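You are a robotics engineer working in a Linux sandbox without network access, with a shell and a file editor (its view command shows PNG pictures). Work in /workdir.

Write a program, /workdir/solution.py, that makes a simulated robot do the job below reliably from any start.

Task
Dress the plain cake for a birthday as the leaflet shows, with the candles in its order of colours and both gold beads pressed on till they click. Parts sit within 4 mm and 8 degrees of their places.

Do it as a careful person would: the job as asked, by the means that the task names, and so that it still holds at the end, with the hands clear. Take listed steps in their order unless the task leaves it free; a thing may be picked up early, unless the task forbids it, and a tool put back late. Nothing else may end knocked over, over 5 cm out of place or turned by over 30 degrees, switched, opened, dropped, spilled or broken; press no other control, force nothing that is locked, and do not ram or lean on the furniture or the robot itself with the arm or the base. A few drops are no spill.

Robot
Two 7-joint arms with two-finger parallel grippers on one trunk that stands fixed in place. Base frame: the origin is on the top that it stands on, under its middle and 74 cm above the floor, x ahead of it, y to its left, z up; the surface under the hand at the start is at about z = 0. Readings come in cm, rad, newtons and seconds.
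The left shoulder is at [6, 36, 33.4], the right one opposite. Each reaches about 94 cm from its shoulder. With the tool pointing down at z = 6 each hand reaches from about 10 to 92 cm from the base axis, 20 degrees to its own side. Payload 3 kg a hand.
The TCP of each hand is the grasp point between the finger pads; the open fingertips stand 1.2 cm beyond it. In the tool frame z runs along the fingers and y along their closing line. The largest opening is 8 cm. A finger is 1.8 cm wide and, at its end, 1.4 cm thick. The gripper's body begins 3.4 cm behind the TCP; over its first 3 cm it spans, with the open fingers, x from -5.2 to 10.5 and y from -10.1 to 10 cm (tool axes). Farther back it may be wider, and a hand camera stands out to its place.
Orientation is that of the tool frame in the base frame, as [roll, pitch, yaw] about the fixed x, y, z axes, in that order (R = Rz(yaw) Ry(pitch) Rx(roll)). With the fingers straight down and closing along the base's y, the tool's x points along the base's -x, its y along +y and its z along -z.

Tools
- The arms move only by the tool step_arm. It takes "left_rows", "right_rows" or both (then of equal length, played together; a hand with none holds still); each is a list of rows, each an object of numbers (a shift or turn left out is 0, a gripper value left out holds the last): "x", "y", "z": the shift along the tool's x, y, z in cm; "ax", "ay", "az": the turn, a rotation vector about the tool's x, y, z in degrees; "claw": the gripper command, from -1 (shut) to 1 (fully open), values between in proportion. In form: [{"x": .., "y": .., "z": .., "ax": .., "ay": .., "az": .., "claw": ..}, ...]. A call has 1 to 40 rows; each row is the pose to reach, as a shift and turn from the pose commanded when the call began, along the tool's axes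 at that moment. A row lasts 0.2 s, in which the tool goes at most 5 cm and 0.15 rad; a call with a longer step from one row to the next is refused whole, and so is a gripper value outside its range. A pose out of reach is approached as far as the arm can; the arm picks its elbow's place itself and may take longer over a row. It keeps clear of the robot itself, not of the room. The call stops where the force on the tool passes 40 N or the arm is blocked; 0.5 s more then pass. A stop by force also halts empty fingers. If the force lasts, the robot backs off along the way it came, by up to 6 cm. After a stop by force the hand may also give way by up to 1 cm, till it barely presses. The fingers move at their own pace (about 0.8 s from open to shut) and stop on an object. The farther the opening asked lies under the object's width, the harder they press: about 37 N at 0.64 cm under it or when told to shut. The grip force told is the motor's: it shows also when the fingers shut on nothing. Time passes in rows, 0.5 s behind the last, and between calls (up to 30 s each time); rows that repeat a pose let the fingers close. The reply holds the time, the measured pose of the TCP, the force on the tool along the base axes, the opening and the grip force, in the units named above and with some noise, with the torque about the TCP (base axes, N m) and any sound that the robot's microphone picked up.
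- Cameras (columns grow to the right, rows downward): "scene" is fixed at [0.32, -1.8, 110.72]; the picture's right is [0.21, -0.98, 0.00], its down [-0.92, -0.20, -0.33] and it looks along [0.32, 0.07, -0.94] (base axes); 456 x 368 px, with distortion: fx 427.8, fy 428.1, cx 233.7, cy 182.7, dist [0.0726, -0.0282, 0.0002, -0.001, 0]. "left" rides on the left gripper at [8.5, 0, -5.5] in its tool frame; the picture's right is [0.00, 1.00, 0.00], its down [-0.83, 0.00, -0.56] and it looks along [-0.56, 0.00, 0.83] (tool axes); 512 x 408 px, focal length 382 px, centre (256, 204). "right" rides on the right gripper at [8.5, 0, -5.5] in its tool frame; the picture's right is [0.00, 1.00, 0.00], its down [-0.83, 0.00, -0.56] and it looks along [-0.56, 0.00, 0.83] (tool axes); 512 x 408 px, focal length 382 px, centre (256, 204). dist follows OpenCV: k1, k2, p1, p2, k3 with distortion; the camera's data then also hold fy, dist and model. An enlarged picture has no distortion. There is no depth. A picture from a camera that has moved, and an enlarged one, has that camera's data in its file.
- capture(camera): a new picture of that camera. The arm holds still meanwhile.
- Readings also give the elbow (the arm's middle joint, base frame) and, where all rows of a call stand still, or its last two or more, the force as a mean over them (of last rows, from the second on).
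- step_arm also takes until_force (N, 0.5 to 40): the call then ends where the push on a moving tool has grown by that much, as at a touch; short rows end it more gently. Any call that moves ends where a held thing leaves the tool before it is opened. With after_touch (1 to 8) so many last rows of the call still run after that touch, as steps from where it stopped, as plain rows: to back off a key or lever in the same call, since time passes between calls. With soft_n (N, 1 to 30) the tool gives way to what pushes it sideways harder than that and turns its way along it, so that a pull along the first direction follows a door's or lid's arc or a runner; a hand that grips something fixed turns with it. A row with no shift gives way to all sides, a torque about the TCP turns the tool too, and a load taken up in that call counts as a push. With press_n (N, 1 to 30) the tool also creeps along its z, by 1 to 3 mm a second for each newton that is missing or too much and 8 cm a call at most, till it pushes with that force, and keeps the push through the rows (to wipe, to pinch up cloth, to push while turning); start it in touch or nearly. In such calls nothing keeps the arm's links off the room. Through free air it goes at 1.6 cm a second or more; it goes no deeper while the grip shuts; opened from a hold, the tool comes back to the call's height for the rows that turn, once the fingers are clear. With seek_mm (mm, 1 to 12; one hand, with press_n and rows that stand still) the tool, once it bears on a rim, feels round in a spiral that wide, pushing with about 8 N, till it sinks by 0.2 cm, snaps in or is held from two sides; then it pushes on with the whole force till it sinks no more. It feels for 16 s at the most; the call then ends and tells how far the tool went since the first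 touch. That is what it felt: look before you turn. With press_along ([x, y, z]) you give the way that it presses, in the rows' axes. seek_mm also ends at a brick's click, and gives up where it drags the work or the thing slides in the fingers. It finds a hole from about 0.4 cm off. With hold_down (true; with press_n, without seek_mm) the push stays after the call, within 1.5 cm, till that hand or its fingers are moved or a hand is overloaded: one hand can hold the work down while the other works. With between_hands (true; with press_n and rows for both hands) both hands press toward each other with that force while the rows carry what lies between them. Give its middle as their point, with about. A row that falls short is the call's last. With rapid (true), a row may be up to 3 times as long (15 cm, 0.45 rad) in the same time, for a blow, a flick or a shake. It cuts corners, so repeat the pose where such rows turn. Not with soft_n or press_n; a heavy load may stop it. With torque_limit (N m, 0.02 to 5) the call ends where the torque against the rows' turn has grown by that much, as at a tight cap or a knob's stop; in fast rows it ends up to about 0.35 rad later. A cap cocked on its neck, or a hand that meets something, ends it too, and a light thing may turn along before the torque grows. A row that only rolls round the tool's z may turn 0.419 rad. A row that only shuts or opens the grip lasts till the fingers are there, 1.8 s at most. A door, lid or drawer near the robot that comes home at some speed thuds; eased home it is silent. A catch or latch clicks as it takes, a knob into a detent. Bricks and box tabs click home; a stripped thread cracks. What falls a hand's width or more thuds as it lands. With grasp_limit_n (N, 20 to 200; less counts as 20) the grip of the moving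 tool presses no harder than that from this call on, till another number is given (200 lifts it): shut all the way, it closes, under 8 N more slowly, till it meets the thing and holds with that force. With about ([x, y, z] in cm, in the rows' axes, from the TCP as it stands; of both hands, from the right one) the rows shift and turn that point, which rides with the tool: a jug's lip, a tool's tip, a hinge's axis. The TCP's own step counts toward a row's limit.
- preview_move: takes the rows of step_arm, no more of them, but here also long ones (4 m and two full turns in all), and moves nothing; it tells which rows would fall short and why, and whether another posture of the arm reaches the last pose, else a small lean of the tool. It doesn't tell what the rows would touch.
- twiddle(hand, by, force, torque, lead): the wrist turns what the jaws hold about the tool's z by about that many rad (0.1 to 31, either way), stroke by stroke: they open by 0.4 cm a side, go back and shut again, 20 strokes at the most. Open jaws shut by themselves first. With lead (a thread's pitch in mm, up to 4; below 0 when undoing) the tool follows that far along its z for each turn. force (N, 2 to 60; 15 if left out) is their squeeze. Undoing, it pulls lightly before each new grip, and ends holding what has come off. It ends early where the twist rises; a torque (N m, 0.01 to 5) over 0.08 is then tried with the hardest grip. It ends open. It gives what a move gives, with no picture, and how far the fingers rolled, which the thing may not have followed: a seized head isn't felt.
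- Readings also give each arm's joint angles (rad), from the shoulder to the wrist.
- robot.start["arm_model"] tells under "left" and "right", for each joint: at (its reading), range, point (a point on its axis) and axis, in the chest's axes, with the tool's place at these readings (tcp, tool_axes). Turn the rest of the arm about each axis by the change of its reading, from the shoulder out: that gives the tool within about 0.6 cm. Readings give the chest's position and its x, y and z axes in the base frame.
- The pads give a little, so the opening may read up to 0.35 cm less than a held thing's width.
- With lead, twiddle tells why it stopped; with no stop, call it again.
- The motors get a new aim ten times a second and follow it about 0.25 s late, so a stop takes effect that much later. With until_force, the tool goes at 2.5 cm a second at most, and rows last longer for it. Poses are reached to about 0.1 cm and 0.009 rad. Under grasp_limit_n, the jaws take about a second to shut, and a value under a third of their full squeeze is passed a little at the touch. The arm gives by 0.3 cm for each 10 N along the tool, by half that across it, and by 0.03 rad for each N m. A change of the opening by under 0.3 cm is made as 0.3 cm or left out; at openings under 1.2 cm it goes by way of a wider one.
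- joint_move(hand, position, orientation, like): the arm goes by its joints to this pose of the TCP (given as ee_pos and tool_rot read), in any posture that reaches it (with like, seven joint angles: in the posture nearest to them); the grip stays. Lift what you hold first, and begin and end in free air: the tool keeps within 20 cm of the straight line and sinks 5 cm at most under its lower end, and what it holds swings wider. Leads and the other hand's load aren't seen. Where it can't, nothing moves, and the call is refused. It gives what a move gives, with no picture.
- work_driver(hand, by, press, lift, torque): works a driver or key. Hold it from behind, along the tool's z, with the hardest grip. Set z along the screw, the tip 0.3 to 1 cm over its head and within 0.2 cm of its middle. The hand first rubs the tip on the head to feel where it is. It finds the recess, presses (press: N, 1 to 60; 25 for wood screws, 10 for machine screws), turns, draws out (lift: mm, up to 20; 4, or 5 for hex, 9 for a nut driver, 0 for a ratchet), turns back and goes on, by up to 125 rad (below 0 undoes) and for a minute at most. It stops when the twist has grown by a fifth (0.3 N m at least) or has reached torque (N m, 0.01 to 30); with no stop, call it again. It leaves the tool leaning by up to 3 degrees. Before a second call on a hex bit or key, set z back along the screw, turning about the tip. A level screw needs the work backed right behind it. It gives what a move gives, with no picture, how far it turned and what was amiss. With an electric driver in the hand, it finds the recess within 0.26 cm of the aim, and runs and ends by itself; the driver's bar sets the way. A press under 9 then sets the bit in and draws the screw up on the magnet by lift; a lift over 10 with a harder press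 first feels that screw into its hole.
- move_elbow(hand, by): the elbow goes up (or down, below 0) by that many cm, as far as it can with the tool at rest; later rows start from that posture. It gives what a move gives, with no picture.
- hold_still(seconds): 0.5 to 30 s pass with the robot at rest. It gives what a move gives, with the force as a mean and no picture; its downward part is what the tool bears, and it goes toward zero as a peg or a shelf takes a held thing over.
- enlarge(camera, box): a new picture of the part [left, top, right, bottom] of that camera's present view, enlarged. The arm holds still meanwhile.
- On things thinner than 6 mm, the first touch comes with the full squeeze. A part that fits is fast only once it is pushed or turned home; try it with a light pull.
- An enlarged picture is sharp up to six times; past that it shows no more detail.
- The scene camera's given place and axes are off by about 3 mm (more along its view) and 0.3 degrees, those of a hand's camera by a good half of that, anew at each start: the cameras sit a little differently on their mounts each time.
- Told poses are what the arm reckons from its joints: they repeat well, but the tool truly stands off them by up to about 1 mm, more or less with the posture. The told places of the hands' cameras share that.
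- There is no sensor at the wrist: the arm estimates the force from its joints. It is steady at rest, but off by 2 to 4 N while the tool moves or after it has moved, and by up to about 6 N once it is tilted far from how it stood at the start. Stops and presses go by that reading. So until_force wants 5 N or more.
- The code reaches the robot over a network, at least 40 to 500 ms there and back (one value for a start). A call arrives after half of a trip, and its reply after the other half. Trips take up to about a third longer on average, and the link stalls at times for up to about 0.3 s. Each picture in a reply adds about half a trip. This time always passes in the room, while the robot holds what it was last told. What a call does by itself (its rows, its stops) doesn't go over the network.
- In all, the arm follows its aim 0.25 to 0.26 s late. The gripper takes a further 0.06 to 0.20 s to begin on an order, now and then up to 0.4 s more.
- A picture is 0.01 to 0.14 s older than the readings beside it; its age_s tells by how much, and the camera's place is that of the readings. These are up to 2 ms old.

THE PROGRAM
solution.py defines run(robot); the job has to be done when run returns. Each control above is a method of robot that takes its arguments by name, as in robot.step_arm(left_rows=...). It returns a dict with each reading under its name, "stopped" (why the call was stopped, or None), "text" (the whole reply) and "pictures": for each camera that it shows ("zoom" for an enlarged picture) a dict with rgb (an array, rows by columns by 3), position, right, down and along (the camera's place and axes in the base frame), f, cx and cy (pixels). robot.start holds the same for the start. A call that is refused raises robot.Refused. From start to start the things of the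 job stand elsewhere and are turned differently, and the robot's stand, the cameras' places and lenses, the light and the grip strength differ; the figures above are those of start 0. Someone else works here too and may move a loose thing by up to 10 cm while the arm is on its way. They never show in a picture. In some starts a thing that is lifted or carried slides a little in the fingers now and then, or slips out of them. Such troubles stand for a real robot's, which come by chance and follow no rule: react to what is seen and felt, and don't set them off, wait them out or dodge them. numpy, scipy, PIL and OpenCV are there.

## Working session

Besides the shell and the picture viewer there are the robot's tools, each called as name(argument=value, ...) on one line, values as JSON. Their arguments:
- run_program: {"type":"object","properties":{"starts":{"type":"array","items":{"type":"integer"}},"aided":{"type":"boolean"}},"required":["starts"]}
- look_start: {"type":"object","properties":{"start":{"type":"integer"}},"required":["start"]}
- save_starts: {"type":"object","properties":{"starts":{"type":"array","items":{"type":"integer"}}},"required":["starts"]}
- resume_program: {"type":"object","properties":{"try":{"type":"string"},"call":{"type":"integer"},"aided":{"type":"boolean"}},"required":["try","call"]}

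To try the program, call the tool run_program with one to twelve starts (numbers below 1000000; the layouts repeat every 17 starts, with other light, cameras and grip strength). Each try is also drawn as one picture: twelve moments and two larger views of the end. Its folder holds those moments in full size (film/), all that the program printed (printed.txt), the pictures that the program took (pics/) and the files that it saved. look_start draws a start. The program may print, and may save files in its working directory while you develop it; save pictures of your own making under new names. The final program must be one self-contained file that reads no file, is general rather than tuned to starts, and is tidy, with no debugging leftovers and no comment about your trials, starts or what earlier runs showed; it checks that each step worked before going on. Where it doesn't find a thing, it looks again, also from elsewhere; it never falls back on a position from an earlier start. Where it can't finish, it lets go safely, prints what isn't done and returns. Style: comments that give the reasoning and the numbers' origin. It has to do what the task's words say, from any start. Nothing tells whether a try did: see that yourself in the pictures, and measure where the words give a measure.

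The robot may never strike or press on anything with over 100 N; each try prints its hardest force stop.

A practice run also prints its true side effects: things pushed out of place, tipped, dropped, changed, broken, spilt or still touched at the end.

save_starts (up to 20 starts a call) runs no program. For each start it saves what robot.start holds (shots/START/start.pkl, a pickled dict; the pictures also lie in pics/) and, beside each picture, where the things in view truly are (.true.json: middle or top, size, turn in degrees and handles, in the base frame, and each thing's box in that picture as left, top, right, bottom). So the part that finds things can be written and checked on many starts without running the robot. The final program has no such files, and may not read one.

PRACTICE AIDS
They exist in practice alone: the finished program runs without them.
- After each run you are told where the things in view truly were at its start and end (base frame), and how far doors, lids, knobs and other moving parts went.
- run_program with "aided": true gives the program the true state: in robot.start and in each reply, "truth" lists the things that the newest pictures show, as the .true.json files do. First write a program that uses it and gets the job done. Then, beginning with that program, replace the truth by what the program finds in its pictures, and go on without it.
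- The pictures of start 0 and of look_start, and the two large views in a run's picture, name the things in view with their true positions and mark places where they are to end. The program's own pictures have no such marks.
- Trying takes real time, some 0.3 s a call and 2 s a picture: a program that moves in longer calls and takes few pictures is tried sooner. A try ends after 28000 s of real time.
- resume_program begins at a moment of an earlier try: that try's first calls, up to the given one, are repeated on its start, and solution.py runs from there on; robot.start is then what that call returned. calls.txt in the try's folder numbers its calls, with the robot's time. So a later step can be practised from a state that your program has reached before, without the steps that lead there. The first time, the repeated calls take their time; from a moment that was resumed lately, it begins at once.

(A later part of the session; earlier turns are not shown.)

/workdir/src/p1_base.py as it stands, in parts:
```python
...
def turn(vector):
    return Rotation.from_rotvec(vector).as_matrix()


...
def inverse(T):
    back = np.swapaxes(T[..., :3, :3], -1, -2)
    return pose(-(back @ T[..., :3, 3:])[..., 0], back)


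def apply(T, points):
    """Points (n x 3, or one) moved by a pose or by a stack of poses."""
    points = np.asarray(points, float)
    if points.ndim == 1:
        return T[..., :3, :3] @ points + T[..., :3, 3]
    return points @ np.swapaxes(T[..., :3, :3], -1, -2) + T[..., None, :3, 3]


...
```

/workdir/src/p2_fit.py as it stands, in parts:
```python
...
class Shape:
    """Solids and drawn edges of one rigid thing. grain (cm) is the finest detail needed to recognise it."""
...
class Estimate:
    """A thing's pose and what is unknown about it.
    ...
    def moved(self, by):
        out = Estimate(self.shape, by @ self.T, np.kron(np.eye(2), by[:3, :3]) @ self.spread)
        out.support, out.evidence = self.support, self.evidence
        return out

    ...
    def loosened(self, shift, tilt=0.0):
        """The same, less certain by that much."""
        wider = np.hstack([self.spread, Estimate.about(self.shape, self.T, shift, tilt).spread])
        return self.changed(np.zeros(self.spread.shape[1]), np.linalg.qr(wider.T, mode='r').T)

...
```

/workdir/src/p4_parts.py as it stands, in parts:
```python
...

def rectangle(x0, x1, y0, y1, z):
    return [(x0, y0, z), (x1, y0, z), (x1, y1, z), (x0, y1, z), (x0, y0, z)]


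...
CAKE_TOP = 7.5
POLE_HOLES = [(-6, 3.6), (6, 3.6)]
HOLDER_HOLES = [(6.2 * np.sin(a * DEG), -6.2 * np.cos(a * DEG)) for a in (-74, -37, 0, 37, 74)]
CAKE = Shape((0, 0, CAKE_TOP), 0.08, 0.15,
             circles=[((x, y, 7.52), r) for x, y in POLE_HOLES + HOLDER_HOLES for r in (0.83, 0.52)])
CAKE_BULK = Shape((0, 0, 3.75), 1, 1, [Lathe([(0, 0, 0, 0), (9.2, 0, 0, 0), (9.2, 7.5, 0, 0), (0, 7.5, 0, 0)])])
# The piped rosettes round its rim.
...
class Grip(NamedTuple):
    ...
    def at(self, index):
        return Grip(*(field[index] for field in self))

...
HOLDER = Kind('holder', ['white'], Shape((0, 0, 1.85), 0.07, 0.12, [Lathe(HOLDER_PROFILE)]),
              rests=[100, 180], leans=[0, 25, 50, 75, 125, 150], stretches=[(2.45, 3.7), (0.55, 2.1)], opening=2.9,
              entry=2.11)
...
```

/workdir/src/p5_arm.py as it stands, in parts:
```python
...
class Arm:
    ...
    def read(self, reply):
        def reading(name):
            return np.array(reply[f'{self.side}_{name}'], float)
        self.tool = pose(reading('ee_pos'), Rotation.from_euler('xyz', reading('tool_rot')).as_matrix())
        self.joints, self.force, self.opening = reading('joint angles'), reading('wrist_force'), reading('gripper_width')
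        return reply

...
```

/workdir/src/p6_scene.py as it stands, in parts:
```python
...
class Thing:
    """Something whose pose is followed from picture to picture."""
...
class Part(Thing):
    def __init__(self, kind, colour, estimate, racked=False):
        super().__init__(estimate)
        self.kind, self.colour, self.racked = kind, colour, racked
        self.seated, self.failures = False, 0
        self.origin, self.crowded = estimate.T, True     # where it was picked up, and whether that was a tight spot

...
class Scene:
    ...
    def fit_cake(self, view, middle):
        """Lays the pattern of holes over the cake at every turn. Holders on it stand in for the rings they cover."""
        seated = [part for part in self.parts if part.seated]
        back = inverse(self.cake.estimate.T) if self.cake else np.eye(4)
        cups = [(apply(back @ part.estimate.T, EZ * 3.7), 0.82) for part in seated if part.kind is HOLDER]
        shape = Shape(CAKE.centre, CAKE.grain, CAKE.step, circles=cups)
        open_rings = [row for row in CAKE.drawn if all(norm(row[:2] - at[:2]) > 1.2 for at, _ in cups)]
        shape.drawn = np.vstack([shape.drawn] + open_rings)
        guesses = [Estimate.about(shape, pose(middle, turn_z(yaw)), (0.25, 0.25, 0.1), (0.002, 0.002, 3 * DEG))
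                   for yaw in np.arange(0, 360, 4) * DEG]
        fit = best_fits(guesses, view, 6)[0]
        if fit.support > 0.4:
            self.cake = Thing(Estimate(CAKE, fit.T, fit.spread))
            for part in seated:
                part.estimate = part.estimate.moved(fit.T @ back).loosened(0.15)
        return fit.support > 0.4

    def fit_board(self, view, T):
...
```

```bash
    def takes(self):
        """The grips from above that a taker may use, and their stances at the goal."""
        grips = self.kind.grips
        grips = grips._replace(cost=grips.cost + sight_costs(self.kind, grips.held))
        grips = grips.at(np.isfinite(grips.cost) & (grips.held[:, 2, 2] < -0.85))
        return grips, Stances(self.world, self.kind, self.goal, for_leaving(grips), self.shunned)

    def handing_over(self, side, grip):
        if len(self.kind.stretches) < 2 or (grip.lengthwise and self.kind.round):
            return None
        (takes, places), taker = self.takes, OTHER[side]
        costs = takes.cost + places.costs[taker].min(1)
        rows = np.argsort(costs)[:min(40, np.isfinite(costs).sum())]
        # The giver's hand is thought of as high above the table, so that only the hands are in each other's way.
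        giver = pose(EZ * 100)
        tools = giver @ grip.held @ self.kind.spins[::3 if self.kind.round else 1] @ inverse(takes.held[rows])[:, None]
        hand = hand_world(giver, grip.width) + hand_world(giver, grip.opening)
        room = hand.hand_room(tools.reshape(-1, 4, 4), self.kind.opening, 2).reshape(2, *tools.shape[:2])
        totals = np.where(room.min(0) > 0.2, costs[rows, None] + 0.2 / (room[0] + 0.01) + 1 / (room[1] + 0.01), np.inf)
        order = np.argsort(totals, None)[:min(30, np.isfinite(totals).sum())]
        for i, spin in zip(*np.unravel_index(order, totals.shape)):
            tool, take = tools[i, spin], takes.at(rows[i])
            # The taker comes along its own z and the giver leaves along its own.
            steps = pose(np.outer((0.7, 1.5, 3, 5, BACK), EZ))
            passing = np.concatenate([tool @ inverse(steps), steps @ tool])
            if (hand.hand_room(passing, take.opening, 1).min() > 0.2 and places.best(taker, rows[i])
                    and hand.in_sight(apply(tool, MOUNT[:3, 3]), tool[:3, 3], 2)):
                joints = self.meeting(side, inverse(giver) @ tool)
                if joints:
                    return Meeting(*joints, take)
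        return None

    def meeting(self, side, between):
        """Postures, in the free space over the table's middle, in which the two hands stand so to each other."""
        turns = Rotation.random(150, random_state=0).as_matrix()
        gives = np.concatenate([pose(place, turns) for place in ((38, 0, 42), (48, 0, 48))])
        takes, back = gives @ between, pose(-EZ * BACK)
        costs = posture_costs(side, gives) + posture_costs(OTHER[side], takes)
        for i in np.argsort(costs)[:min(15, np.isfinite(costs).sum())]:
            giver = best_posture(side, gives[i], self.world, 4)
            if giver is None or self.world.hand_room(np.array([gives[i], takes[i]]), 8, 5).min() < 4:
                continue
            taker = best_posture(OTHER[side], takes[i], self.world + body_at(side, giver, 4), 1)
            if taker is None or World(balls=forward(side, giver)[1]).hand_room(takes[i][None], 4, 2).min() < 1:
                continue
            backed = [posture_near(s, tool @ back, q)
                      for s, tool, q in ((side, gives[i], giver), (OTHER[side], takes[i], taker))]
            if all(b is not None and np.abs(b - q).max() < 0.5 for b, q in zip(backed, (giver, taker))):
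                return giver, backed[1]
        return None

    @functools.cached_property
    def open_places(self):
        """Level places on the table or a board with the most room round them, well apart."""
        grid = np.array([(x, y, 0) for x in range(16, 52, 3) for y in range(-51, 52, 3)], float)
        grid[:, 2] = np.where(self.world.room_to_prisms(grid + EZ * 0.4, 1) > 0, 0, 0.8)
        round_it = np.array([direction(a, np.pi / 2) for a in np.arange(12) * np.pi / 6]) * (self.kind.shape.reach + 1)
        level = np.abs(self.world.room_to_prisms(grid[:, None] + round_it + EZ * 0.3, 1) - 0.3).max(1) < 0.1
        upper = World([prism for prism in self.world.prisms if prism.high[2] > 1], self.world.balls)
        room = level * (upper.room(grid + EZ * 3 + EZ * 0, 12) if False else room_beside(upper, grid))
        places = []
        while len(places) < 5 and room.max() > self.kind.shape.reach + 2:
            places.append(grid[np.argmax(room)])
            room[norm(grid - places[-1], axis=1) < 12] = 0
        return places

    def laying_down(self, side, grip, anyhow=False):
        """A stance to lay the part down at an open place, in a handier rest than it had or out of a tight spot."""
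        tilt = angle_between(self.part.origin[:3, 2], EZ) / DEG
        rank = np.argmin(np.abs(np.array(self.kind.rests) - tilt))
        for rest in self.kind.rests[:None if anyhow else rank + self.part.crowded]:
            alone = Stances(World(), self.kind, self.kind.resting(np.array([40, 0, 0.05]), 0, rest * DEG), grip)
            for place in self.open_places if np.isfinite(np.minimum(*alone.costs.values())).any() else ():
                poses = np.array([self.kind.resting(place + EZ * 0.1, a, rest * DEG) for a in np.arange(12) * np.pi / 6])
                stance = Stances(self.world, self.kind, poses, for_leaving(grip), self.shunned).best(side)
                if stance:
                    return stance
        return None


E
python3 - <<'E'
s=open('/workdir/src/p7_plan.py').read()
s=s.replace('''        upper = World([prism for prism in self.world.prisms if prism.high[2] > 1], self.world.balls)
        room = level * (upper.room(grid + EZ * 3 + EZ * 0, 12) if False else room_beside(upper, grid))
''','''        room = level * elbow_room(self.world, grid)
''')
s=s.replace('''def for_leaving(grips):''','''def elbow_room(world, places):
    """How far places are from all that stands higher than a board, up to the 12 cm that a hand can use."""
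    points = places * (1, 1, 0) + EZ * 2
    rooms = [prism.distance(points) for prism in world.prisms if prism.high[2] > 1]
    rooms += [norm(points - ball[:3], axis=1) - ball[3] for ball in world.balls]
    return np.min(rooms, 0, initial=12)


def for_leaving(grips):''')
open('/workdir/src/p7_plan.py','w').write(s)
E
cat > src/p8_job.py <<'E'
# ---------------------------------------------------------------- the job

class Place:
    """Where one part belongs: in a hole of the cake, or on the parts that fill other places."""

    def __init__(self, name, kind, colour=None, hole=None, on=()):
        self.name, self.kind, self.colour, self.hole, self.on = name, kind, colour or kind.colours[0], hole, on
        self.part = None

    def marks(self, scene):
        """The things whose poses fix this place."""
        return [place.part for place in self.on] or [scene.cake]

    def mouths(self, scene):
        """The points at which the part first meets what takes it."""
        if self.on:
            return np.array([apply(part.estimate.T, EZ * part.kind.shape.solids[0].high[2])
                             for part in self.marks(scene)])
        return apply(scene.cake.estimate.T, [(*self.hole, CAKE_TOP)])

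    def goal(self, scene):
        mouths = self.mouths(scene)
        along = mouths[-1] - mouths[0] if len(mouths) > 1 else scene.cake.estimate.T[:3, 0]
        return pose(mouths.mean(0) - EZ * self.kind.entry, turn_z(np.arctan2(along[1], along[0])))


class Job:
    # Places on the table to look down on. The first three show its middle and both sides; the rest, its fringes.
    OUTLOOKS = [np.array((x, y, 0.0)) for x, y in ((36, 0), (36, -30), (36, 30), (22, -12), (22, 12), (48, -42),
                                                   (48, 42), (24, -54), (24, 54), (44, 0))]
    ROUNDS = 14     # steps (picks, hand-overs, tries to place) that one part may take

    def __init__(self, robot):
        self.arms = {side: Arm(robot, side) for side in SHOULDER}
        self.scene, self.places, self.shunned = Scene(), [], []

    # ------------------------------------------------------------ getting about

    def travel(self, arm, joints, make_room=True):
        """Takes an arm through free air; the other one first gets out of its way."""
        other = self.arms[OTHER[arm.side]]
        if make_room and not other.part:
            self.travel(other, parked_joints(other.side), make_room=False)
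        if np.abs(arm.joints - joints).max() < 0.03:
            return
        for stop in route(arm, joints, self.scene.world() + other.body()):
            arm.swing(stop)
            self.check_load(arm)
        arm.rest()
        self.check_load(arm)

    def check_load(self, arm):
        """If the part has slipped out, it is noted as lying somewhere below the hand."""
        if arm.has_lost():
            part = arm.let_go(arm.grip.opening)
            self.lose(part, part.estimate.centre)
            raise Trouble(f'the {part.kind.name} slipped out of the hand')

    def lose(self, part, near):
        self.scene.parts = [other for other in self.scene.parts if other is not part]
        self.last_seen = self.scene.surface(near)

    def go_look(self, target, distance, slants, facing=None, without=None):
        """Brings a free hand's camera to look at a target, and returns that arm."""
        free = [arm for arm in self.arms.values() if not arm.part]
        arm, joints = viewpoint(free, self.scene.world(without), target, distance, slants, facing)
        self.travel(arm, joints)
        return arm

    # ------------------------------------------------------------ finding things

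    def find_leaflet(self):
        """Finds the leaflet, which stands at the back of the table, and returns the candles' colours in its order."""
        for y in (0, 20, -20, 40, -40):
            arm = self.go_look(np.array([56, y, 12.0]), 50, (42, 35), facing=np.pi)
            view = arm.picture()
            arm.calibrate(view)
            guesses = [Estimate.about(LEAFLET, pose((x, y + dy, 0.8), turn_z((yaw - 90) * DEG) @ turn(EX * LEAFLET_LEAN)),
                                      (1, 2.5, 0.1), (0.005, 0.005, 2 * DEG))
                       for x in range(40, 59, 3) for dy in (-16, -8, 0, 8, 16) for yaw in (-8, -4, 0, 4, 8)]
            self.scene.leaflet = fit = best_fits(guesses, view, 6)[0]
            drawn = apply(fit.T, DRAWN_CANDLES)
            if fit.support > 0.6 and view.shows(view.project(drawn), 20).all():
                view = arm.picture(drawn, 8)
                fit = fit.loosened(0.1).fitted([view])
                stroke = np.outer(np.linspace(-0.5, 0.5, 11), EY)
                readings = []
                # The strokes are 4 mm wide, so a few sideways shifts are tried and the clearest reading is kept.
                for shift in np.linspace(-0.2, 0.2, 9):
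                    seen = np.array([tint_at(view, apply(fit.T, at + stroke + EX * shift)) for at in DRAWN_CANDLES])
                    match = (seen - seen.mean(0)) @ unit([TINTS[colour] for colour in CANDLE_COLOURS]).T
                    order = linear_sum_assignment(-match)[1]
                    readings.append((match[range(5), order].min(), [CANDLE_COLOURS[i] for i in order]))
                clarity, order = max(readings)
                if clarity > 0.1:
                    return order
            self.scene.leaflet = None
        raise Trouble('the leaflet could not be read')

    def look_for_cake(self, arm, view):
        middle = rosette_ring(view)
        return self.scene.fit_cake(arm.picture([middle + EZ * CAKE_TOP], 9), middle)

    def find_cake_again(self):
        for place in [self.scene.cake.estimate.centre] + self.OUTLOOKS[:3]:
            arm = self.go_look(place, 50, (0, 15, 30))
            if self.look_for_cake(arm, arm.picture()):
                return
        raise Trouble('the cake cannot be found')

    def survey(self):
        """Finds the cake, the tray and the boards with what stands in their racks."""
        self.scene.boards = {}
        for count, place in enumerate(self.OUTLOOKS):
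            if count >= 3 and self.scene.cake and len(self.scene.boards) == len(BOARDS):
                return
            arm = self.go_look(place, 55, (0, 10, 20))
            view = arm.picture()
            arm.calibrate(view)
            self.scene.note_trays(view)
            if not self.scene.cake:
                self.look_for_cake(arm, view)
            for T, half in patches(view, 'teal', 0.8, 400):
                if half.min() > 11 and all(norm(T[:3, 3] - known[:3, 3]) > 10 for known in self.scene.boards.values()):
                    self.scene.fit_board(arm.picture([T[:3, 3]], 16), T)
        if not self.scene.cake:
            raise Trouble('the cake cannot be found')

    def missing(self):
        """The kind and colour of each part that the job needs and whose whereabouts are not known."""
        wanted = [(place.kind, place.colour) for place in self.places]
        for part in self.scene.parts + [arm.part for arm in self.arms.values() if arm.part]:
            if (part.kind, part.colour) in wanted:
                wanted.remove((part.kind, part.colour))
        return wanted

    def search(self, outlooks):
        """Looks down from one place after another till no loose part is missing."""
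        for place, height, slants in outlooks:
            if not self.missing():
                return
            try:
                arm = self.go_look(place, height, slants)
            except Trouble:
                continue
            view = arm.picture()
            self.scene.note_trays(view)
            for colour in dict.fromkeys(colour for _, colour in self.missing()):
                for spot in itertools.islice(self.scene.spots(view, colour), 8):
                    kinds = dict.fromkeys(kind for kind, wanted in self.missing() if wanted == colour)
                    if not kinds:
                        break
                    self.examine(arm, spot, kinds, colour)

    def examine(self, arm, spot, kinds, colour):
        view = arm.picture([spot + EZ], 2.5 * max(kind.shape.reach for kind in kinds))
        fit, kind = max(((self.scene.identify(view, kind, spot)[0], kind) for kind in kinds),
                        key=lambda entry: entry[0].evidence)
        apart = all(norm(part.estimate.centre - fit.centre) > 1 for part in self.scene.parts)
        if fit.support > 0.5 and fit.evidence > 0 and apart:
            self.scene.parts.append(Part(kind, colour, fit))

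    def search_everywhere(self, near=None):
        close = [] if near is None else [(near, 42, (0, 10, 20)), (near, 36, (35, 25))]
        self.search(close + [(place, 55, (0, 10, 20)) for place in self.OUTLOOKS[1:3][::-1] + self.OUTLOOKS])

    def study(self, part):
        """Makes sure how a loose part lies: from above, then aslant till one reading stands out."""
        kind, centre = part.kind, part.estimate.centre
        distance = 20 + 1.5 * kind.shape.reach
        arm = self.go_look(centre, distance, (0, 10, 20, 30), without=part)
        view = arm.picture([centre], kind.shape.reach + 2.5)
        rivals = self.scene.identify(view, kind, self.scene.surface(centre), part)
        for turned in (0, 2, -2) if rivals[0].support > 0.45 else ():
            T = rivals[0].T
            # A banner is looked at from its flat side, anything else from its foot's.
            side = -T[:3, 2] if kind.round else T[:3, 1] * np.sign(T[:3, 1] @ (view.eye - rivals[0].centre + EX))
            facing = np.arctan2(side[1], side[0]) + turned if turned or np.hypot(*side[:2]) > 0.4 else None
            arm = self.go_look(rivals[0].centre, distance, (40, 30, 50, 20), facing, part)
            view = arm.picture([rivals[0].centre], kind.shape.reach + 1.5)
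            rivals = best_fits([rival.loosened(0.12, 2 * DEG) for rival in rivals], view, 5, self.scene.screens(part))
            unlike = [rival for rival in rivals if angle_between(rival.T[:3, 2], rivals[0].T[:3, 2]) > 15 * DEG
                      and (kind.round or abs(rival.T[:3, 2] @ rivals[0].T[:3, 2]) < 0.9)]
            if rivals[0].support > 0.5 and all(rivals[0].evidence > rival.evidence + 1 for rival in unlike):
                break
        if rivals[0].support < 0.45:
            self.lose(part, centre)
            raise Trouble(f'the {kind.name} is no longer where it was')
        part.estimate, part.eye = rivals[0], view.eye
        if kind is BANNER and not reads_upright(view, part.estimate):
            part.estimate.T = part.estimate.T @ pose(2 * kind.shape.centre, turn_y(np.pi))

    # ------------------------------------------------------------ handling a part

    def pick(self, part, place):
        if not part.racked:
            self.study(part)
        kind = part.kind
        part.origin = part.estimate.T
        part.crowded = elbow_room(self.scene.world(part), part.estimate.centre[None])[0] < 7
        side, grip, stance = Planner(self.scene, part, place.goal(self.scene), self.shunned).picking()
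        arm = self.arms[side]
        self.travel(arm, stance.joints)
        arm.open_to(grip.opening)
        try:
            for above in (1.5, 0):
                view = arm.picture(apply(part.estimate.T, kind.shape.box), 1)
                if not part.follow(view, self.scene.screens(part), (0.3, 4 * DEG)):
                    part.racked = False
                    raise Trouble(f'the {kind.name} has moved')
                target = aim(stance.tool, kind, part.estimate.T, grip.held)
                self.keep_to_plan(arm, target, stance, grip.opening, part)
                arm.reach(shifted(target, EZ * max(above, 0.5 * (arm.tool[2, 3] - target[2, 3] > 8) * above)))
            part.racked = False
            arm.shut_on(part, grip)
            self.scene.parts.remove(part)
        except Trouble:
            self.shunned.append((side, stance.tool))
            arm.open_to(grip.opening)
            raise
        finally:
            arm.rise(max(stance.tool[2, 3] + stance.rise - arm.tool[2, 3], 0))
        self.check_load(arm)

    def keep_to_plan(self, arm, target, stance, opening, part=None):
        """A corrected pose may differ a little from the planned one, as long as the hand still has room."""
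        shift = norm(target[:3, 3] - stance.tool[:3, 3])
        twist = Rotation.from_matrix(target[:3, :3].T @ stance.tool[:3, :3]).magnitude()
        tips, rest = self.scene.world(part).hand_room(shifted(target, EZ * 0.15)[None], opening, 1)[:, 0]
        if shift > 1 or twist > 12 * DEG or tips <= 0 or rest < -0.05:
            raise Trouble(f'the {arm.side} hand needs a new plan')

    def see_load(self, arm, view, screens):
        """Measures how the part sits in the fingers now; it may have slid or turned between the pads."""
        self.check_load(arm)
        pivot, held = EZ * 0.3, arm.held
        guesses = [held.loosened(0.01, 0.1 * DEG).favoured(0.5)]
        for angle in (-20, -10, 0, 10, 20):
            T = pose(pivot, turn_y(angle * DEG)) @ shifted(held.T, -pivot)
            guesses.append(Estimate.about(held.shape, T, (0.3, 0.02, 0.3), np.array([0.5, 5, 0.5]) * DEG, pivot))
        fit = best_fits([guess.moved(arm.tool) for guess in guesses], view, 4, screens)[0]
        if fit.support > 0.35:
            arm.held = fit.moved(inverse(arm.tool))
        return fit.support > 0.35

    def hand_over(self, giver, meeting):
        taker, part, grip = self.arms[OTHER[giver.side]], giver.part, meeting.grip
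        self.travel(giver, meeting.giver)
        taker.open_to(grip.opening)
        self.travel(taker, meeting.taker, make_room=False)
        giver.rest()
        self.check_load(giver)
        part.estimate, start = giver.held.moved(giver.tool).loosened(0.1), taker.tool
        try:
            for short in (2, 0):
                view = taker.picture(apply(part.estimate.T, part.kind.shape.box), 1)
                if not part.follow(view, [giver.screen()], (0.4, 8 * DEG)):
                    raise Trouble(f'the {part.kind.name} is not to be seen in the other hand')
                giver.held = part.estimate.moved(inverse(giver.tool))
                target = aim(start, part.kind, part.estimate.T, grip.held)
                if hand_world(giver.tool, giver.opening).hand_room(target[None], grip.opening, 1).min() <= 0:
                    raise Trouble('the hands need a new plan')
                taker.reach(target @ pose(-EZ * short), guard=12)
            taker.shut_on(part, grip)
        except Trouble:
            taker.open_to(grip.opening)
            taker.glide(start)
            giver.rest()
            raise
        giver.let_go(giver.grip.opening)
        giver.glide(giver.tool @ pose(-EZ * BACK), 1.0)
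        self.travel(giver, parked_joints(giver.side), make_room=False)

    def lay_down(self, arm, stance):
        self.travel(arm, stance.joints)
        # The guard ends the way down if the part meets the table early.
        arm.reach(shifted(stance.tool, EZ * 1.5))
        arm.glide(stance.tool, 0.2, guard=6)
        self.check_load(arm)
        self.scene.parts.append(arm.let_go(for_leaving(arm.grip).opening))
        arm.rise(stance.rise)

    def line_up(self, arm, place, stance):
        """Brings the part to just over its place, watching both in the same picture. Returns the tool's pose at home."""
        kind = place.kind
        for gap in (2.0, 0.4, 0.4, 0.4):
            points = np.vstack([place.mouths(self.scene), apply(arm.tool @ arm.held.T, kind.shape.box)])
            view = arm.picture(points, 1.5) if place.on else arm.picture()
            if not self.see_load(arm, view, self.scene.screens()):
                raise Trouble(f'the {kind.name} is not to be seen in the hand')
            for mark in place.marks(self.scene):
                screens = self.scene.screens(mark) + [(kind.shape, arm.tool @ arm.held.T)]
                if not mark.follow(view, screens, (0.3, 1.5 * DEG)) and gap > 1:
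                    self.cake_in_doubt = True
                    raise Trouble(f'the place of the {place.name} is not where it was')
            home = aim(stance.tool, kind, place.goal(self.scene), arm.held.T)
            self.keep_to_plan(arm, home, stance, arm.grip.width + 0.8)
            over = shifted(home, EZ * (kind.entry + gap))
            miss = apply(over @ arm.held.T, np.zeros(3)) - apply(arm.tool @ arm.held.T, np.zeros(3))
            if gap < 1 and norm(miss[:2]) < 0.06 and abs(miss[2]) < 0.2:
                break
            arm.reach(over, 1.0)
        return home

    def press_bead(self, arm, home):
        """Pushes the bead down its pole a millimetre at a time till it clicks."""
        idle, start, pushed = arm.force[2], arm.tool, 0
        clicked = False
        while not clicked and arm.force[2] - idle < 32 and pushed < 3.0:
            step = 0.12 if arm.force[2] - idle > 4 or arm.tool[2, 3] < home[2, 3] + 0.6 else 0.25
            reply = arm.glide(shifted(arm.tool, -EZ * step))
            clicked, pushed = 'snap' in reply['text'] or 'click' in reply['text'], pushed + step
            # A push that builds up while the bead is still high means that it sits on the pole's end.
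            if arm.force[2] - idle > 8 and arm.tool[2, 3] > home[2, 3] + BEAD.entry - 0.3:
                break
        # The arm is a spring: it is eased back before the fingers open.
        arm.rise(max(pushed - (start[2, 3] - arm.tool[2, 3]), 0))
        return clicked

    def push_home(self, arm, kind, home):
        """Lowers a loosely fitting part, the first bit slowly. Once it is well in, it may slide the rest by itself."""
        for left, step, guard in ((kind.entry - 0.5, 0.08, 6), (0.3 if kind is BANNER else 0.08, 0.25, 8)):
            if arm.glide(shifted(home, EZ * left), step, guard)['stopped']:
                break
        return arm.tool[2, 3] - home[2, 3] < 0.5 * kind.entry

    def insert(self, arm, place, stance):
        self.travel(arm, stance.joints)
        kind = place.kind
        try:
            home = self.line_up(arm, place, stance)
            went_in = self.press_bead(arm, home) if kind is BEAD else self.push_home(arm, kind, home)
            self.check_load(arm)
            if not went_in:
                raise Trouble(f'the {place.name} did not go in')
            part = arm.let_go(arm.grip.width + 0.8)
            self.scene.parts.append(part)
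        finally:
            arm.rise(max(stance.tool[2, 3] + stance.rise - arm.tool[2, 3], 0))
        part.estimate = Estimate.about(kind.shape, place.goal(self.scene), (0.05, 0.05, 0.15), DEG)
        if not self.sits(arm, part, place):
            raise Trouble(f'the {place.name} does not sit right')
        place.part, part.seated = part, True

    def sits(self, arm, part, place):
        """Whether a new picture shows the part within the task's 4 mm and 8 degrees of its place, with some to spare."""
        view = arm.picture(apply(part.estimate.T, part.kind.shape.box), 1.5)
        if not part.follow(view, self.scene.screens(part), (0.3, 3 * DEG)):
            return False
        goal = place.goal(self.scene)
        return (norm(part.estimate.centre - apply(goal, part.kind.shape.centre)) < 0.35
                and angle_between(part.estimate.T[:3, 2], EZ) < 7 * DEG)

    def fill(self, place):
        """Gets one place filled, deciding anew after each step from what is known then."""
        for _ in range(self.ROUNDS):
            try:
                self.advance(place)
            except Trouble as trouble:
                print(f'{place.name}: {trouble}')
            if place.part:
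                return
        raise Trouble(f'the {place.name} could not be put in place')

    def advance(self, place):
        if self.cake_in_doubt:
            self.cake_in_doubt = False
            self.find_cake_again()
        arm = next((arm for arm in self.arms.values() if arm.part), None)
        if arm is None:
            if (place.kind, place.colour) in self.missing():
                self.search_everywhere(self.last_seen)
            parts = [part for part in self.scene.parts
                     if not part.seated and (part.kind, part.colour) == (place.kind, place.colour)]
            if not parts:
                raise Trouble('it cannot be found')
            goal = place.goal(self.scene)[:3, 3]
            part = min(parts, key=lambda part: (part.failures, norm(part.estimate.centre - goal)))
            part.failures += 1
            return self.pick(part, place)
        planner = Planner(self.scene, arm.part, place.goal(self.scene), self.shunned)
        grip = arm.grip._replace(held=arm.held.T)
        if stance := planner.placing(arm.side, grip):
            self.shunned.append((arm.side, stance.tool))
            self.insert(arm, place, stance)
        elif meeting := planner.handing_over(arm.side, grip):
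            self.hand_over(arm, meeting)
        elif stance := planner.laying_down(arm.side, grip) or planner.laying_down(arm.side, grip, anyhow=True):
            self.lay_down(arm, stance)
        else:
            raise Trouble('there is no way on with this grip')

    # ------------------------------------------------------------ the whole

    def dress_cake(self):
        for arm in self.arms.values():
            arm.rise(14)
        colours = self.find_leaflet()
        poles = [Place(f'{side} pole', POLE, hole=hole) for side, hole in zip(('left', 'right'), POLE_HOLES)]
        holders = [Place(f'holder {i + 1}', HOLDER, hole=hole) for i, hole in enumerate(HOLDER_HOLES)]
        candles = [Place(f'{colour} candle', CANDLE, colour, on=[holder]) for colour, holder in zip(colours, holders)]
        beads = [Place(f'bead on the {pole.name}', BEAD, on=[pole]) for pole in poles]
        # The leaflet's order. Within a step, the tight places beside the poles come first.
        self.places = (poles + [Place('banner', BANNER, on=poles)] + beads
                       + [row[i] for row in (holders, candles) for i in (0, 4, 1, 3, 2)])
        self.survey()
        self.search_everywhere()
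        for place in self.places:
            self.shunned = []
            self.fill(place)

    def finish(self):
        for arm in self.arms.values():
            self.travel(arm, parked_joints(arm.side), make_room=False)


def run(robot):
    job = Job(robot)
    try:
        job.dress_cake()
    except Trouble as trouble:
        print('Stopped:', trouble)
    job.finish()
E
sed -i 's/        self.scene, self.places, self.shunned = Scene(), \[\], \[\]/&\n        self.last_seen, self.cake_in_doubt = None, False/' src/p8_job.py
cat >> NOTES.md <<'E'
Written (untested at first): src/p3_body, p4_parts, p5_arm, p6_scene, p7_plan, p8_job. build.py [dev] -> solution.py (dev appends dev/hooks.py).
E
cat > dev/scene1.py <<'E'
from lib import *
class FakeArm(Arm):
    def __init__(s): s.mount,s.finger_views,s.opening,s.part=MOUNT,[],8.0,None
def load(i,show=None):
    data,seen=ds(i); A={s:FakeArm() for s in SHOULDER}
    for d in data:
        if d['tag']=='survey': A[d['side']].calibrate(A[d['side']].view_of(d['pic']))
    V=lambda d:A[d['side']].view_of(d['pic'])
    S=[V(d) for d in data if d['tag']=='survey']; sc=Scene(); log=[]
    view=V([d for d in data if d['tag']=='leaflet'][0]); y=0; t=time.time()
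    guesses = [Estimate.about(LEAFLET, pose((x, y + dy, 0.8), turn_z((yaw - 90) * DEG) @ turn(EX * LEAFLET_LEAN)),(1, 2.5, 0.1), (0.005, 0.005, 2 * DEG)) for x in range(40, 59, 3) for dy in (-16, -8, 0, 8, 16) for yaw in (-8, -4, 0, 4, 8)]
    sc.leaflet=fit=best_fits(guesses,view,6)[0]; log.append('leaf %s s%.2f %.1fs'%(fit.T[:2,3].round(1),fit.support,time.time()-t))
    stroke = np.outer(np.linspace(-0.5, 0.5, 11), EY); readings = []
    for shift in np.linspace(-0.2, 0.2, 9):
        s_ = np.array([tint_at(view, apply(fit.T, at + stroke + EX * shift)) for at in DRAWN_CANDLES])
        match = (s_ - s_.mean(0)) @ unit([TINTS[colour] for colour in CANDLE_COLOURS]).T
        order = linear_sum_assignment(-match)[1]
        readings.append((match[range(5), order].min(), ''.join(CANDLE_COLOURS[i][0] for i in order)))
    log.append('%.2f %s'%max(readings))
    T={}
    for (n,c),t in seen.items(): T.setdefault(n,[]).append(t)
    m=rosette_ring(S[2]); c=T['iced plain cake'][0]
    ok=sc.fit_cake(V([d for d in data if d['tag']=='cake'][0]),m)
    log.append('cake %s %s'%((m-c['centre'])[:2].round(1),ok and '%.1f'%((np.arctan2(sc.cake.estimate.T[1,0],sc.cake.estimate.T[0,0])/DEG-c['yaw']+180)%360-180)))
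    for v in S[::-1]:
        sc.note_trays(v)
        for P,half in patches(v,'teal',0.8,400):
            if half.min()>11 and all(norm(P[:3,3]-k[:3,3])>10 for k in sc.boards.values()): sc.fit_board(v,P)
    log.append('boards %s trays %s parts %s'%([int(np.arctan2(P[1,0],P[0,0])/DEG) for P in sc.boards.values()],[(2*t.half[:2]).round().tolist() for t in sc.trays],''.join(p.colour[0] for p in sc.parts)))
    for colour,name in (('white','candle holder'),('gold','pole bead'),('pink','birthday banner')):
        C=np.array([t['centre'] for t in T[name]]); out=[]; hit=set()
        for v in S:
            o=''
            for p in itertools.islice(sc.spots(v,colour),8):
                d=norm((C-p)[:,:2],axis=1); o+=str(np.argmin(d)) if d.min()<1.5 else '.'
                if d.min()<1.5: hit.add(np.argmin(d))
            out.append(o)
        log.append('|'.join(out)+('' if len(hit)==len(C) else ' MISS'))
    for kind,name in ((HOLDER,'candle holder'),(BEAD,'pole bead'),(BANNER,'birthday banner')):
        for d in data:
            if d['tag'].startswith(name):
                c=np.array(eval(d['tag'][len(name):])); t=seen[(name,tuple(c))]
                f=sc.identify(V(d),kind,sc.surface(c+np.random.randn(3)*.2))[0]; tilt=angle_between(f.T[:3,2],EZ)/DEG
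                if abs(tilt-t['tilt'])>12 or norm(f.centre-c)>.4 or f.support<.52: log.append('BAD %s t%d/%d s%.2f d%.1f'%(kind.name,t['tilt'],tilt,f.support,norm(f.centre-c)))
                sc.parts.append(Part(kind,kind.colours[0],f))
    return sc,log
if __name__=='__main__':
    for i in map(int,sys.argv[1:]):
        t=time.time(); sc,log=load(i); print(i,'; '.join(log),'%.0fs'%(time.time()-t))
        B=[BOARDS.index(b) for b in sc.boards]
        pickle.dump((sc.leaflet.T,sc.cake.estimate.T,list(zip(B,sc.boards.values())),[(t.middle,t.half) for t in sc.trays],[(p.kind.name,p.colour,p.estimate.T,p.racked) for p in sc.parts]),open('data/S%d.pkl'%i,'wb'))
E
python3 dev/scene1.py 0 7
```

```text
Traceback (most recent call last):
  File "/workdir/dev/scene1.py", line 49, in <module>
    t=time.time(); sc,log=load(i); print(i,'; '.join(log),'%.0fs'%(time.time()-t))
                          ~~~~^^^
  File "/workdir/dev/scene1.py", line 23, in load
    ok=sc.fit_cake(V([d for d in data if d['tag']=='cake'][0]),m)
  File "/workdir/src/p6_scene.py", line 149, in fit_cake
    shape = Shape(CAKE.centre, CAKE.grain, CAKE.step, circles=cups)
  File "/workdir/src/p2_fit.py", line 113, in __init__
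    self.box = corners(extremes.min(0), extremes.max(0))
                       ~~~~~~~~~~~~^^^
ValueError: zero-size array to reduction operation minimum which has no identity
```

```bash
cd /workdir && cat > rep.py <<'E'
def rep(f,*pairs):
    s=open('/workdir/src/'+f).read() if not f.startswith('dev/') else open('/workdir/'+f).read()
    for a,b in zip(pairs[::2],pairs[1::2]):
        assert s.count(a)==1,(f,s.count(a),a[:70])
        s=s.replace(a,b)
    open(('/workdir/src/' if not f.startswith('dev/') else '/workdir/')+f,'w').write(s)
E
python3 - <<'E'
from rep import rep
rep('p4_parts.py','''CAKE = Shape((0, 0, CAKE_TOP), 0.08, 0.15,
             circles=[((x, y, 7.52), r) for x, y in POLE_HOLES + HOLDER_HOLES for r in (0.83, 0.52)])
''','',
'''def rectangle(''','''def cake_top(filled=()):
    """The pink rings round the cake's holes; where a holder covers one, the rim of its cup, which is as wide."""
    return Shape((0, 0, CAKE_TOP), 0.08, 0.15, circles=[((*hole, 9.1 if hole in filled else 7.52), radius)
                                                        for hole in POLE_HOLES + HOLDER_HOLES for radius in (0.83, 0.52)])


def rectangle(''')
rep('p6_scene.py','''        """Lays the pattern of holes over the cake at every turn. Holders on it stand in for the rings they cover."""
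        seated = [part for part in self.parts if part.seated]
        back = inverse(self.cake.estimate.T) if self.cake else np.eye(4)
        cups = [(apply(back @ part.estimate.T, EZ * 3.7), 0.82) for part in seated if part.kind is HOLDER]
        shape = Shape(CAKE.centre, CAKE.grain, CAKE.step, circles=cups)
        open_rings = [row for row in CAKE.drawn if all(norm(row[:2] - at[:2]) > 1.2 for at, _ in cups)]
        shape.drawn = np.vstack([shape.drawn] + open_rings)
''','''        """Lays the pattern of holes over the cake at every turn. What is on the cake has moved with it."""
        seated = [part for part in self.parts if part.place]
        shape = cake_top([part.place.hole for part in seated if part.kind is HOLDER])
''','''            self.cake = Thing(Estimate(CAKE, fit.T, fit.spread))
            for part in seated:
                part.estimate = part.estimate.moved(fit.T @ back).loosened(0.15)
''','''            for part in seated:
                part.estimate = part.estimate.moved(fit.T @ inverse(self.cake.estimate.T)).loosened(0.1)
            self.cake = Thing(Estimate(cake_top(), fit.T, fit.spread))
''','self.seated, self.failures = False, 0','self.place, self.failures = None, 0')
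rep('p8_job.py','place.part, part.seated = part, True','place.part, part.place = part, place','not part.seated and','not part.place and')
E
(python3 dev/scene1.py 0 1 2 3 4 5 6 7 8 > /tmp/a.txt 2>&1 & python3 dev/scene1.py 9 10 11 12 13 14 15 16 > /tmp/b.txt 2>&1; wait; cat /tmp/a.txt /tmp/b.txt)
```

```text
0 leaf [52.8  0.1] s0.40 1.6s; 0.38 rygbp; cake [0.1 0.1] -0.3; boards [-83, -90] trays [[11.0, 17.0], [7.0, 18.0]] parts ggypbrg; 0.213.4.|........|034.....; ........|01......|0.......; ........|..0.....|........; BAD holder t0/0 s0.79 d0.5; BAD bead t180/5 s0.96 d0.3 12s
1 leaf [51.5 -6.4] s0.54 1.5s; 0.37 rygbp; cake [ 0.1 -0. ] -0.4; boards [-90, -85] trays [[18.0, 4.0], [18.0, 16.0]] parts ypbrggg; 104320..|3.......|10.42..3; ........|10......|10......; |..0.....|........; BAD holder t101/100 s0.83 d0.4; BAD bead t0/2 s0.73 d0.6 11s
2 leaf [51.6  2.3] s0.57 1.3s; 0.42 rygbp; cake [0.1 0.1] 0.5; boards [-90, -88] trays [[17.0, 16.0]] parts ypbrggg; .2.0134.|........|1.34....; ........|10......|0.......; .....|..0.....|...... 10s
3 leaf [52.   9.8] s0.60 1.5s; 0.49 rygbp; cake [-0.  0.] 0.0; boards [-93, -90] trays [[11.0, 17.0]] parts ggypbrg; 21043...|........|.0.4.3..; ........|01......|10......; ........|..0.....|..0..... 11s
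4 leaf [45.5  6.1] s0.53 1.5s; 0.36 rygbp; cake [-0.   0.1] 0.3; boards [-90, -88] trays [[17.0, 18.0]] parts ypbrggg; 0214....|........|204.3...; ........|01......|10......; ........|..0.....|........ 11s
5 leaf [52.2  0.1] s0.57 1.5s; 0.39 rygbp; cake [-0.1 -0.3] 0.3; boards [-89, -89] trays [[17.0, 4.0], [10.0, 18.0]] parts ypbrggg; 1420..3.|........|12.04.31; ........|10......|0.......; .......|..0.....|.....; BAD holder t100/98 s0.74 d0.4; BAD holder t0/1 s0.75 d0.4; BAD bead t0/4 s0.93 d0.4; BAD bead t0/7 s0.84 d0.4; BAD banner t0/18 s0.84 d0.7 11s
6 leaf [50.7  9.2] s0.60 1.5s; 0.41 rygbp; cake [0.  0.1] -0.2; boards [-89, -94] trays [[7.0, 18.0], [10.0, 18.0]] parts ypbrggg; 2143.0..|........|30.....2; ........|01......|10......; .......|..0.....|........; BAD banner t0/14 s0.90 d0.3 11s
7 leaf [52.1 11.2] s0.59 1.5s; 0.45 rygbp; cake [-0.3 -0.1] 0.1; boards [-92, -89] trays [[11.0, 17.0]] parts ggypbr; 04213...|........|43......; ........|01......|01......; ........|...0....|...0....; BAD banner t90/75 s0.66 d1.0 11s
8 leaf [52.3 -1.2] s0.45 1.5s; 0.21 rygbp; cake [ 0.  -0.1] 0.5; boards [-90, -89] trays [[16.0, 17.0]] parts ypbrggg; 2.031..4|........|2103.4..; ........|10......|0.......; ......|..0.....|...0....; BAD bead t0/6 s0.93 d0.6 11s
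9 leaf [48.3 -0.6] s0.55 1.6s; 0.42 rygbp; cake [0.4 0. ] -0.3; boards [-94, -90] trays [[6.0, 18.0], [10.0, 19.0]] parts ggypbrg; .120..3.|........|13.4....; ........|10......|10......; ........|..0.....|........; BAD holder t1/157 s0.52 d5.7 12s
10 leaf [47.7 -1.6] s0.48 1.6s; 0.31 rygbp; cake [-0.2  0.2] 0.3; boards [-90, -97] trays [[17.0, 16.0]] parts ypbrggg; 12304...|........|123..04.; ........|10......|1.......; ........|........|........ MISS; BAD bead t0/7 s0.92 d0.6 11s
11 leaf [45.2 -4.7] s0.62 1.2s; 0.50 rygbp; cake [-0.   0.1] 0.1; boards [-90, -90] trays [[17.0, 18.0]] parts ggypbrg; 04.1...2|........|143.....; ........|01......|01..1...; ........|..0.....|..0.....; BAD bead t0/8 s0.91 d0.5; BAD bead t180/1 s0.84 d0.3; BAD banner t0/14 s0.91 d0.4 11s
12 leaf [52.2 -2.1] s0.58 1.6s; 0.47 rygbp; cake [-0. -0.] -0.1; boards [-84, -91] trays [[16.0, 17.0]] parts pbrggg; 1.2.403.|........|413.....; ........|10......|.0......; ......|........|........ MISS 11s
13 leaf [51.5 -1.1] s0.55 1.5s; 0.35 rygbp; cake [-0.1  0. ] -0.2; boards [-86, -101] trays [[17.0, 4.0], [17.0, 11.0]] parts ypbrggg; .01423..|........|23.41...; ........|10......|0.......; ........|..0.....|.0.....; BAD bead t180/3 s0.81 d0.3 11s
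14 leaf [49.8 -8.3] s0.59 1.4s; 0.46 rygbp; cake [ 0.1 -0.1] -0.0; boards [-90, -91] trays [[17.0, 16.0]] parts rpbrggg; 0.1423..|........|204..3..; ........|10......|10......; ......|........|........ MISS; BAD banner t0/1 s0.44 d0.3 10s
15 leaf [50.9 15.8] s0.62 1.5s; 0.42 rygbp; cake [ 0.  -0.1] -0.1; boards [-90, -89] trays [[18.0, 13.0]] parts ggypbr; 20143...|........|43......; ........|01......|10......; ........|.0....|..0.....; BAD holder t100/150 s0.37 d6.9 11s
16 leaf [51.4 10.7] s0.52 1.5s; 0.35 rygbp; cake [0.1 0.1] 0.2; boards [-96, -90] trays [[17.0, 14.0]] parts ggypbrg; 0421.3..|........|43....2.; ........|01......|10....0.; ........|.0...|..0.....; BAD bead t180/2 s0.86 d0.1 11s
```

```bash
cd /workdir; ls; wc -l src/*.py
```

```text
data
dev
last.sh
mont.py
pics
rep.py
runs
shots
solution.py
src
start0
v
    92 src/p1_base.py
   333 src/p2_fit.py
   208 src/p3_body.py
   210 src/p4_parts.py
   136 src/p5_arm.py
   236 src/p6_scene.py
   325 src/p7_plan.py
   424 src/p8_job.py
  1964 total
```

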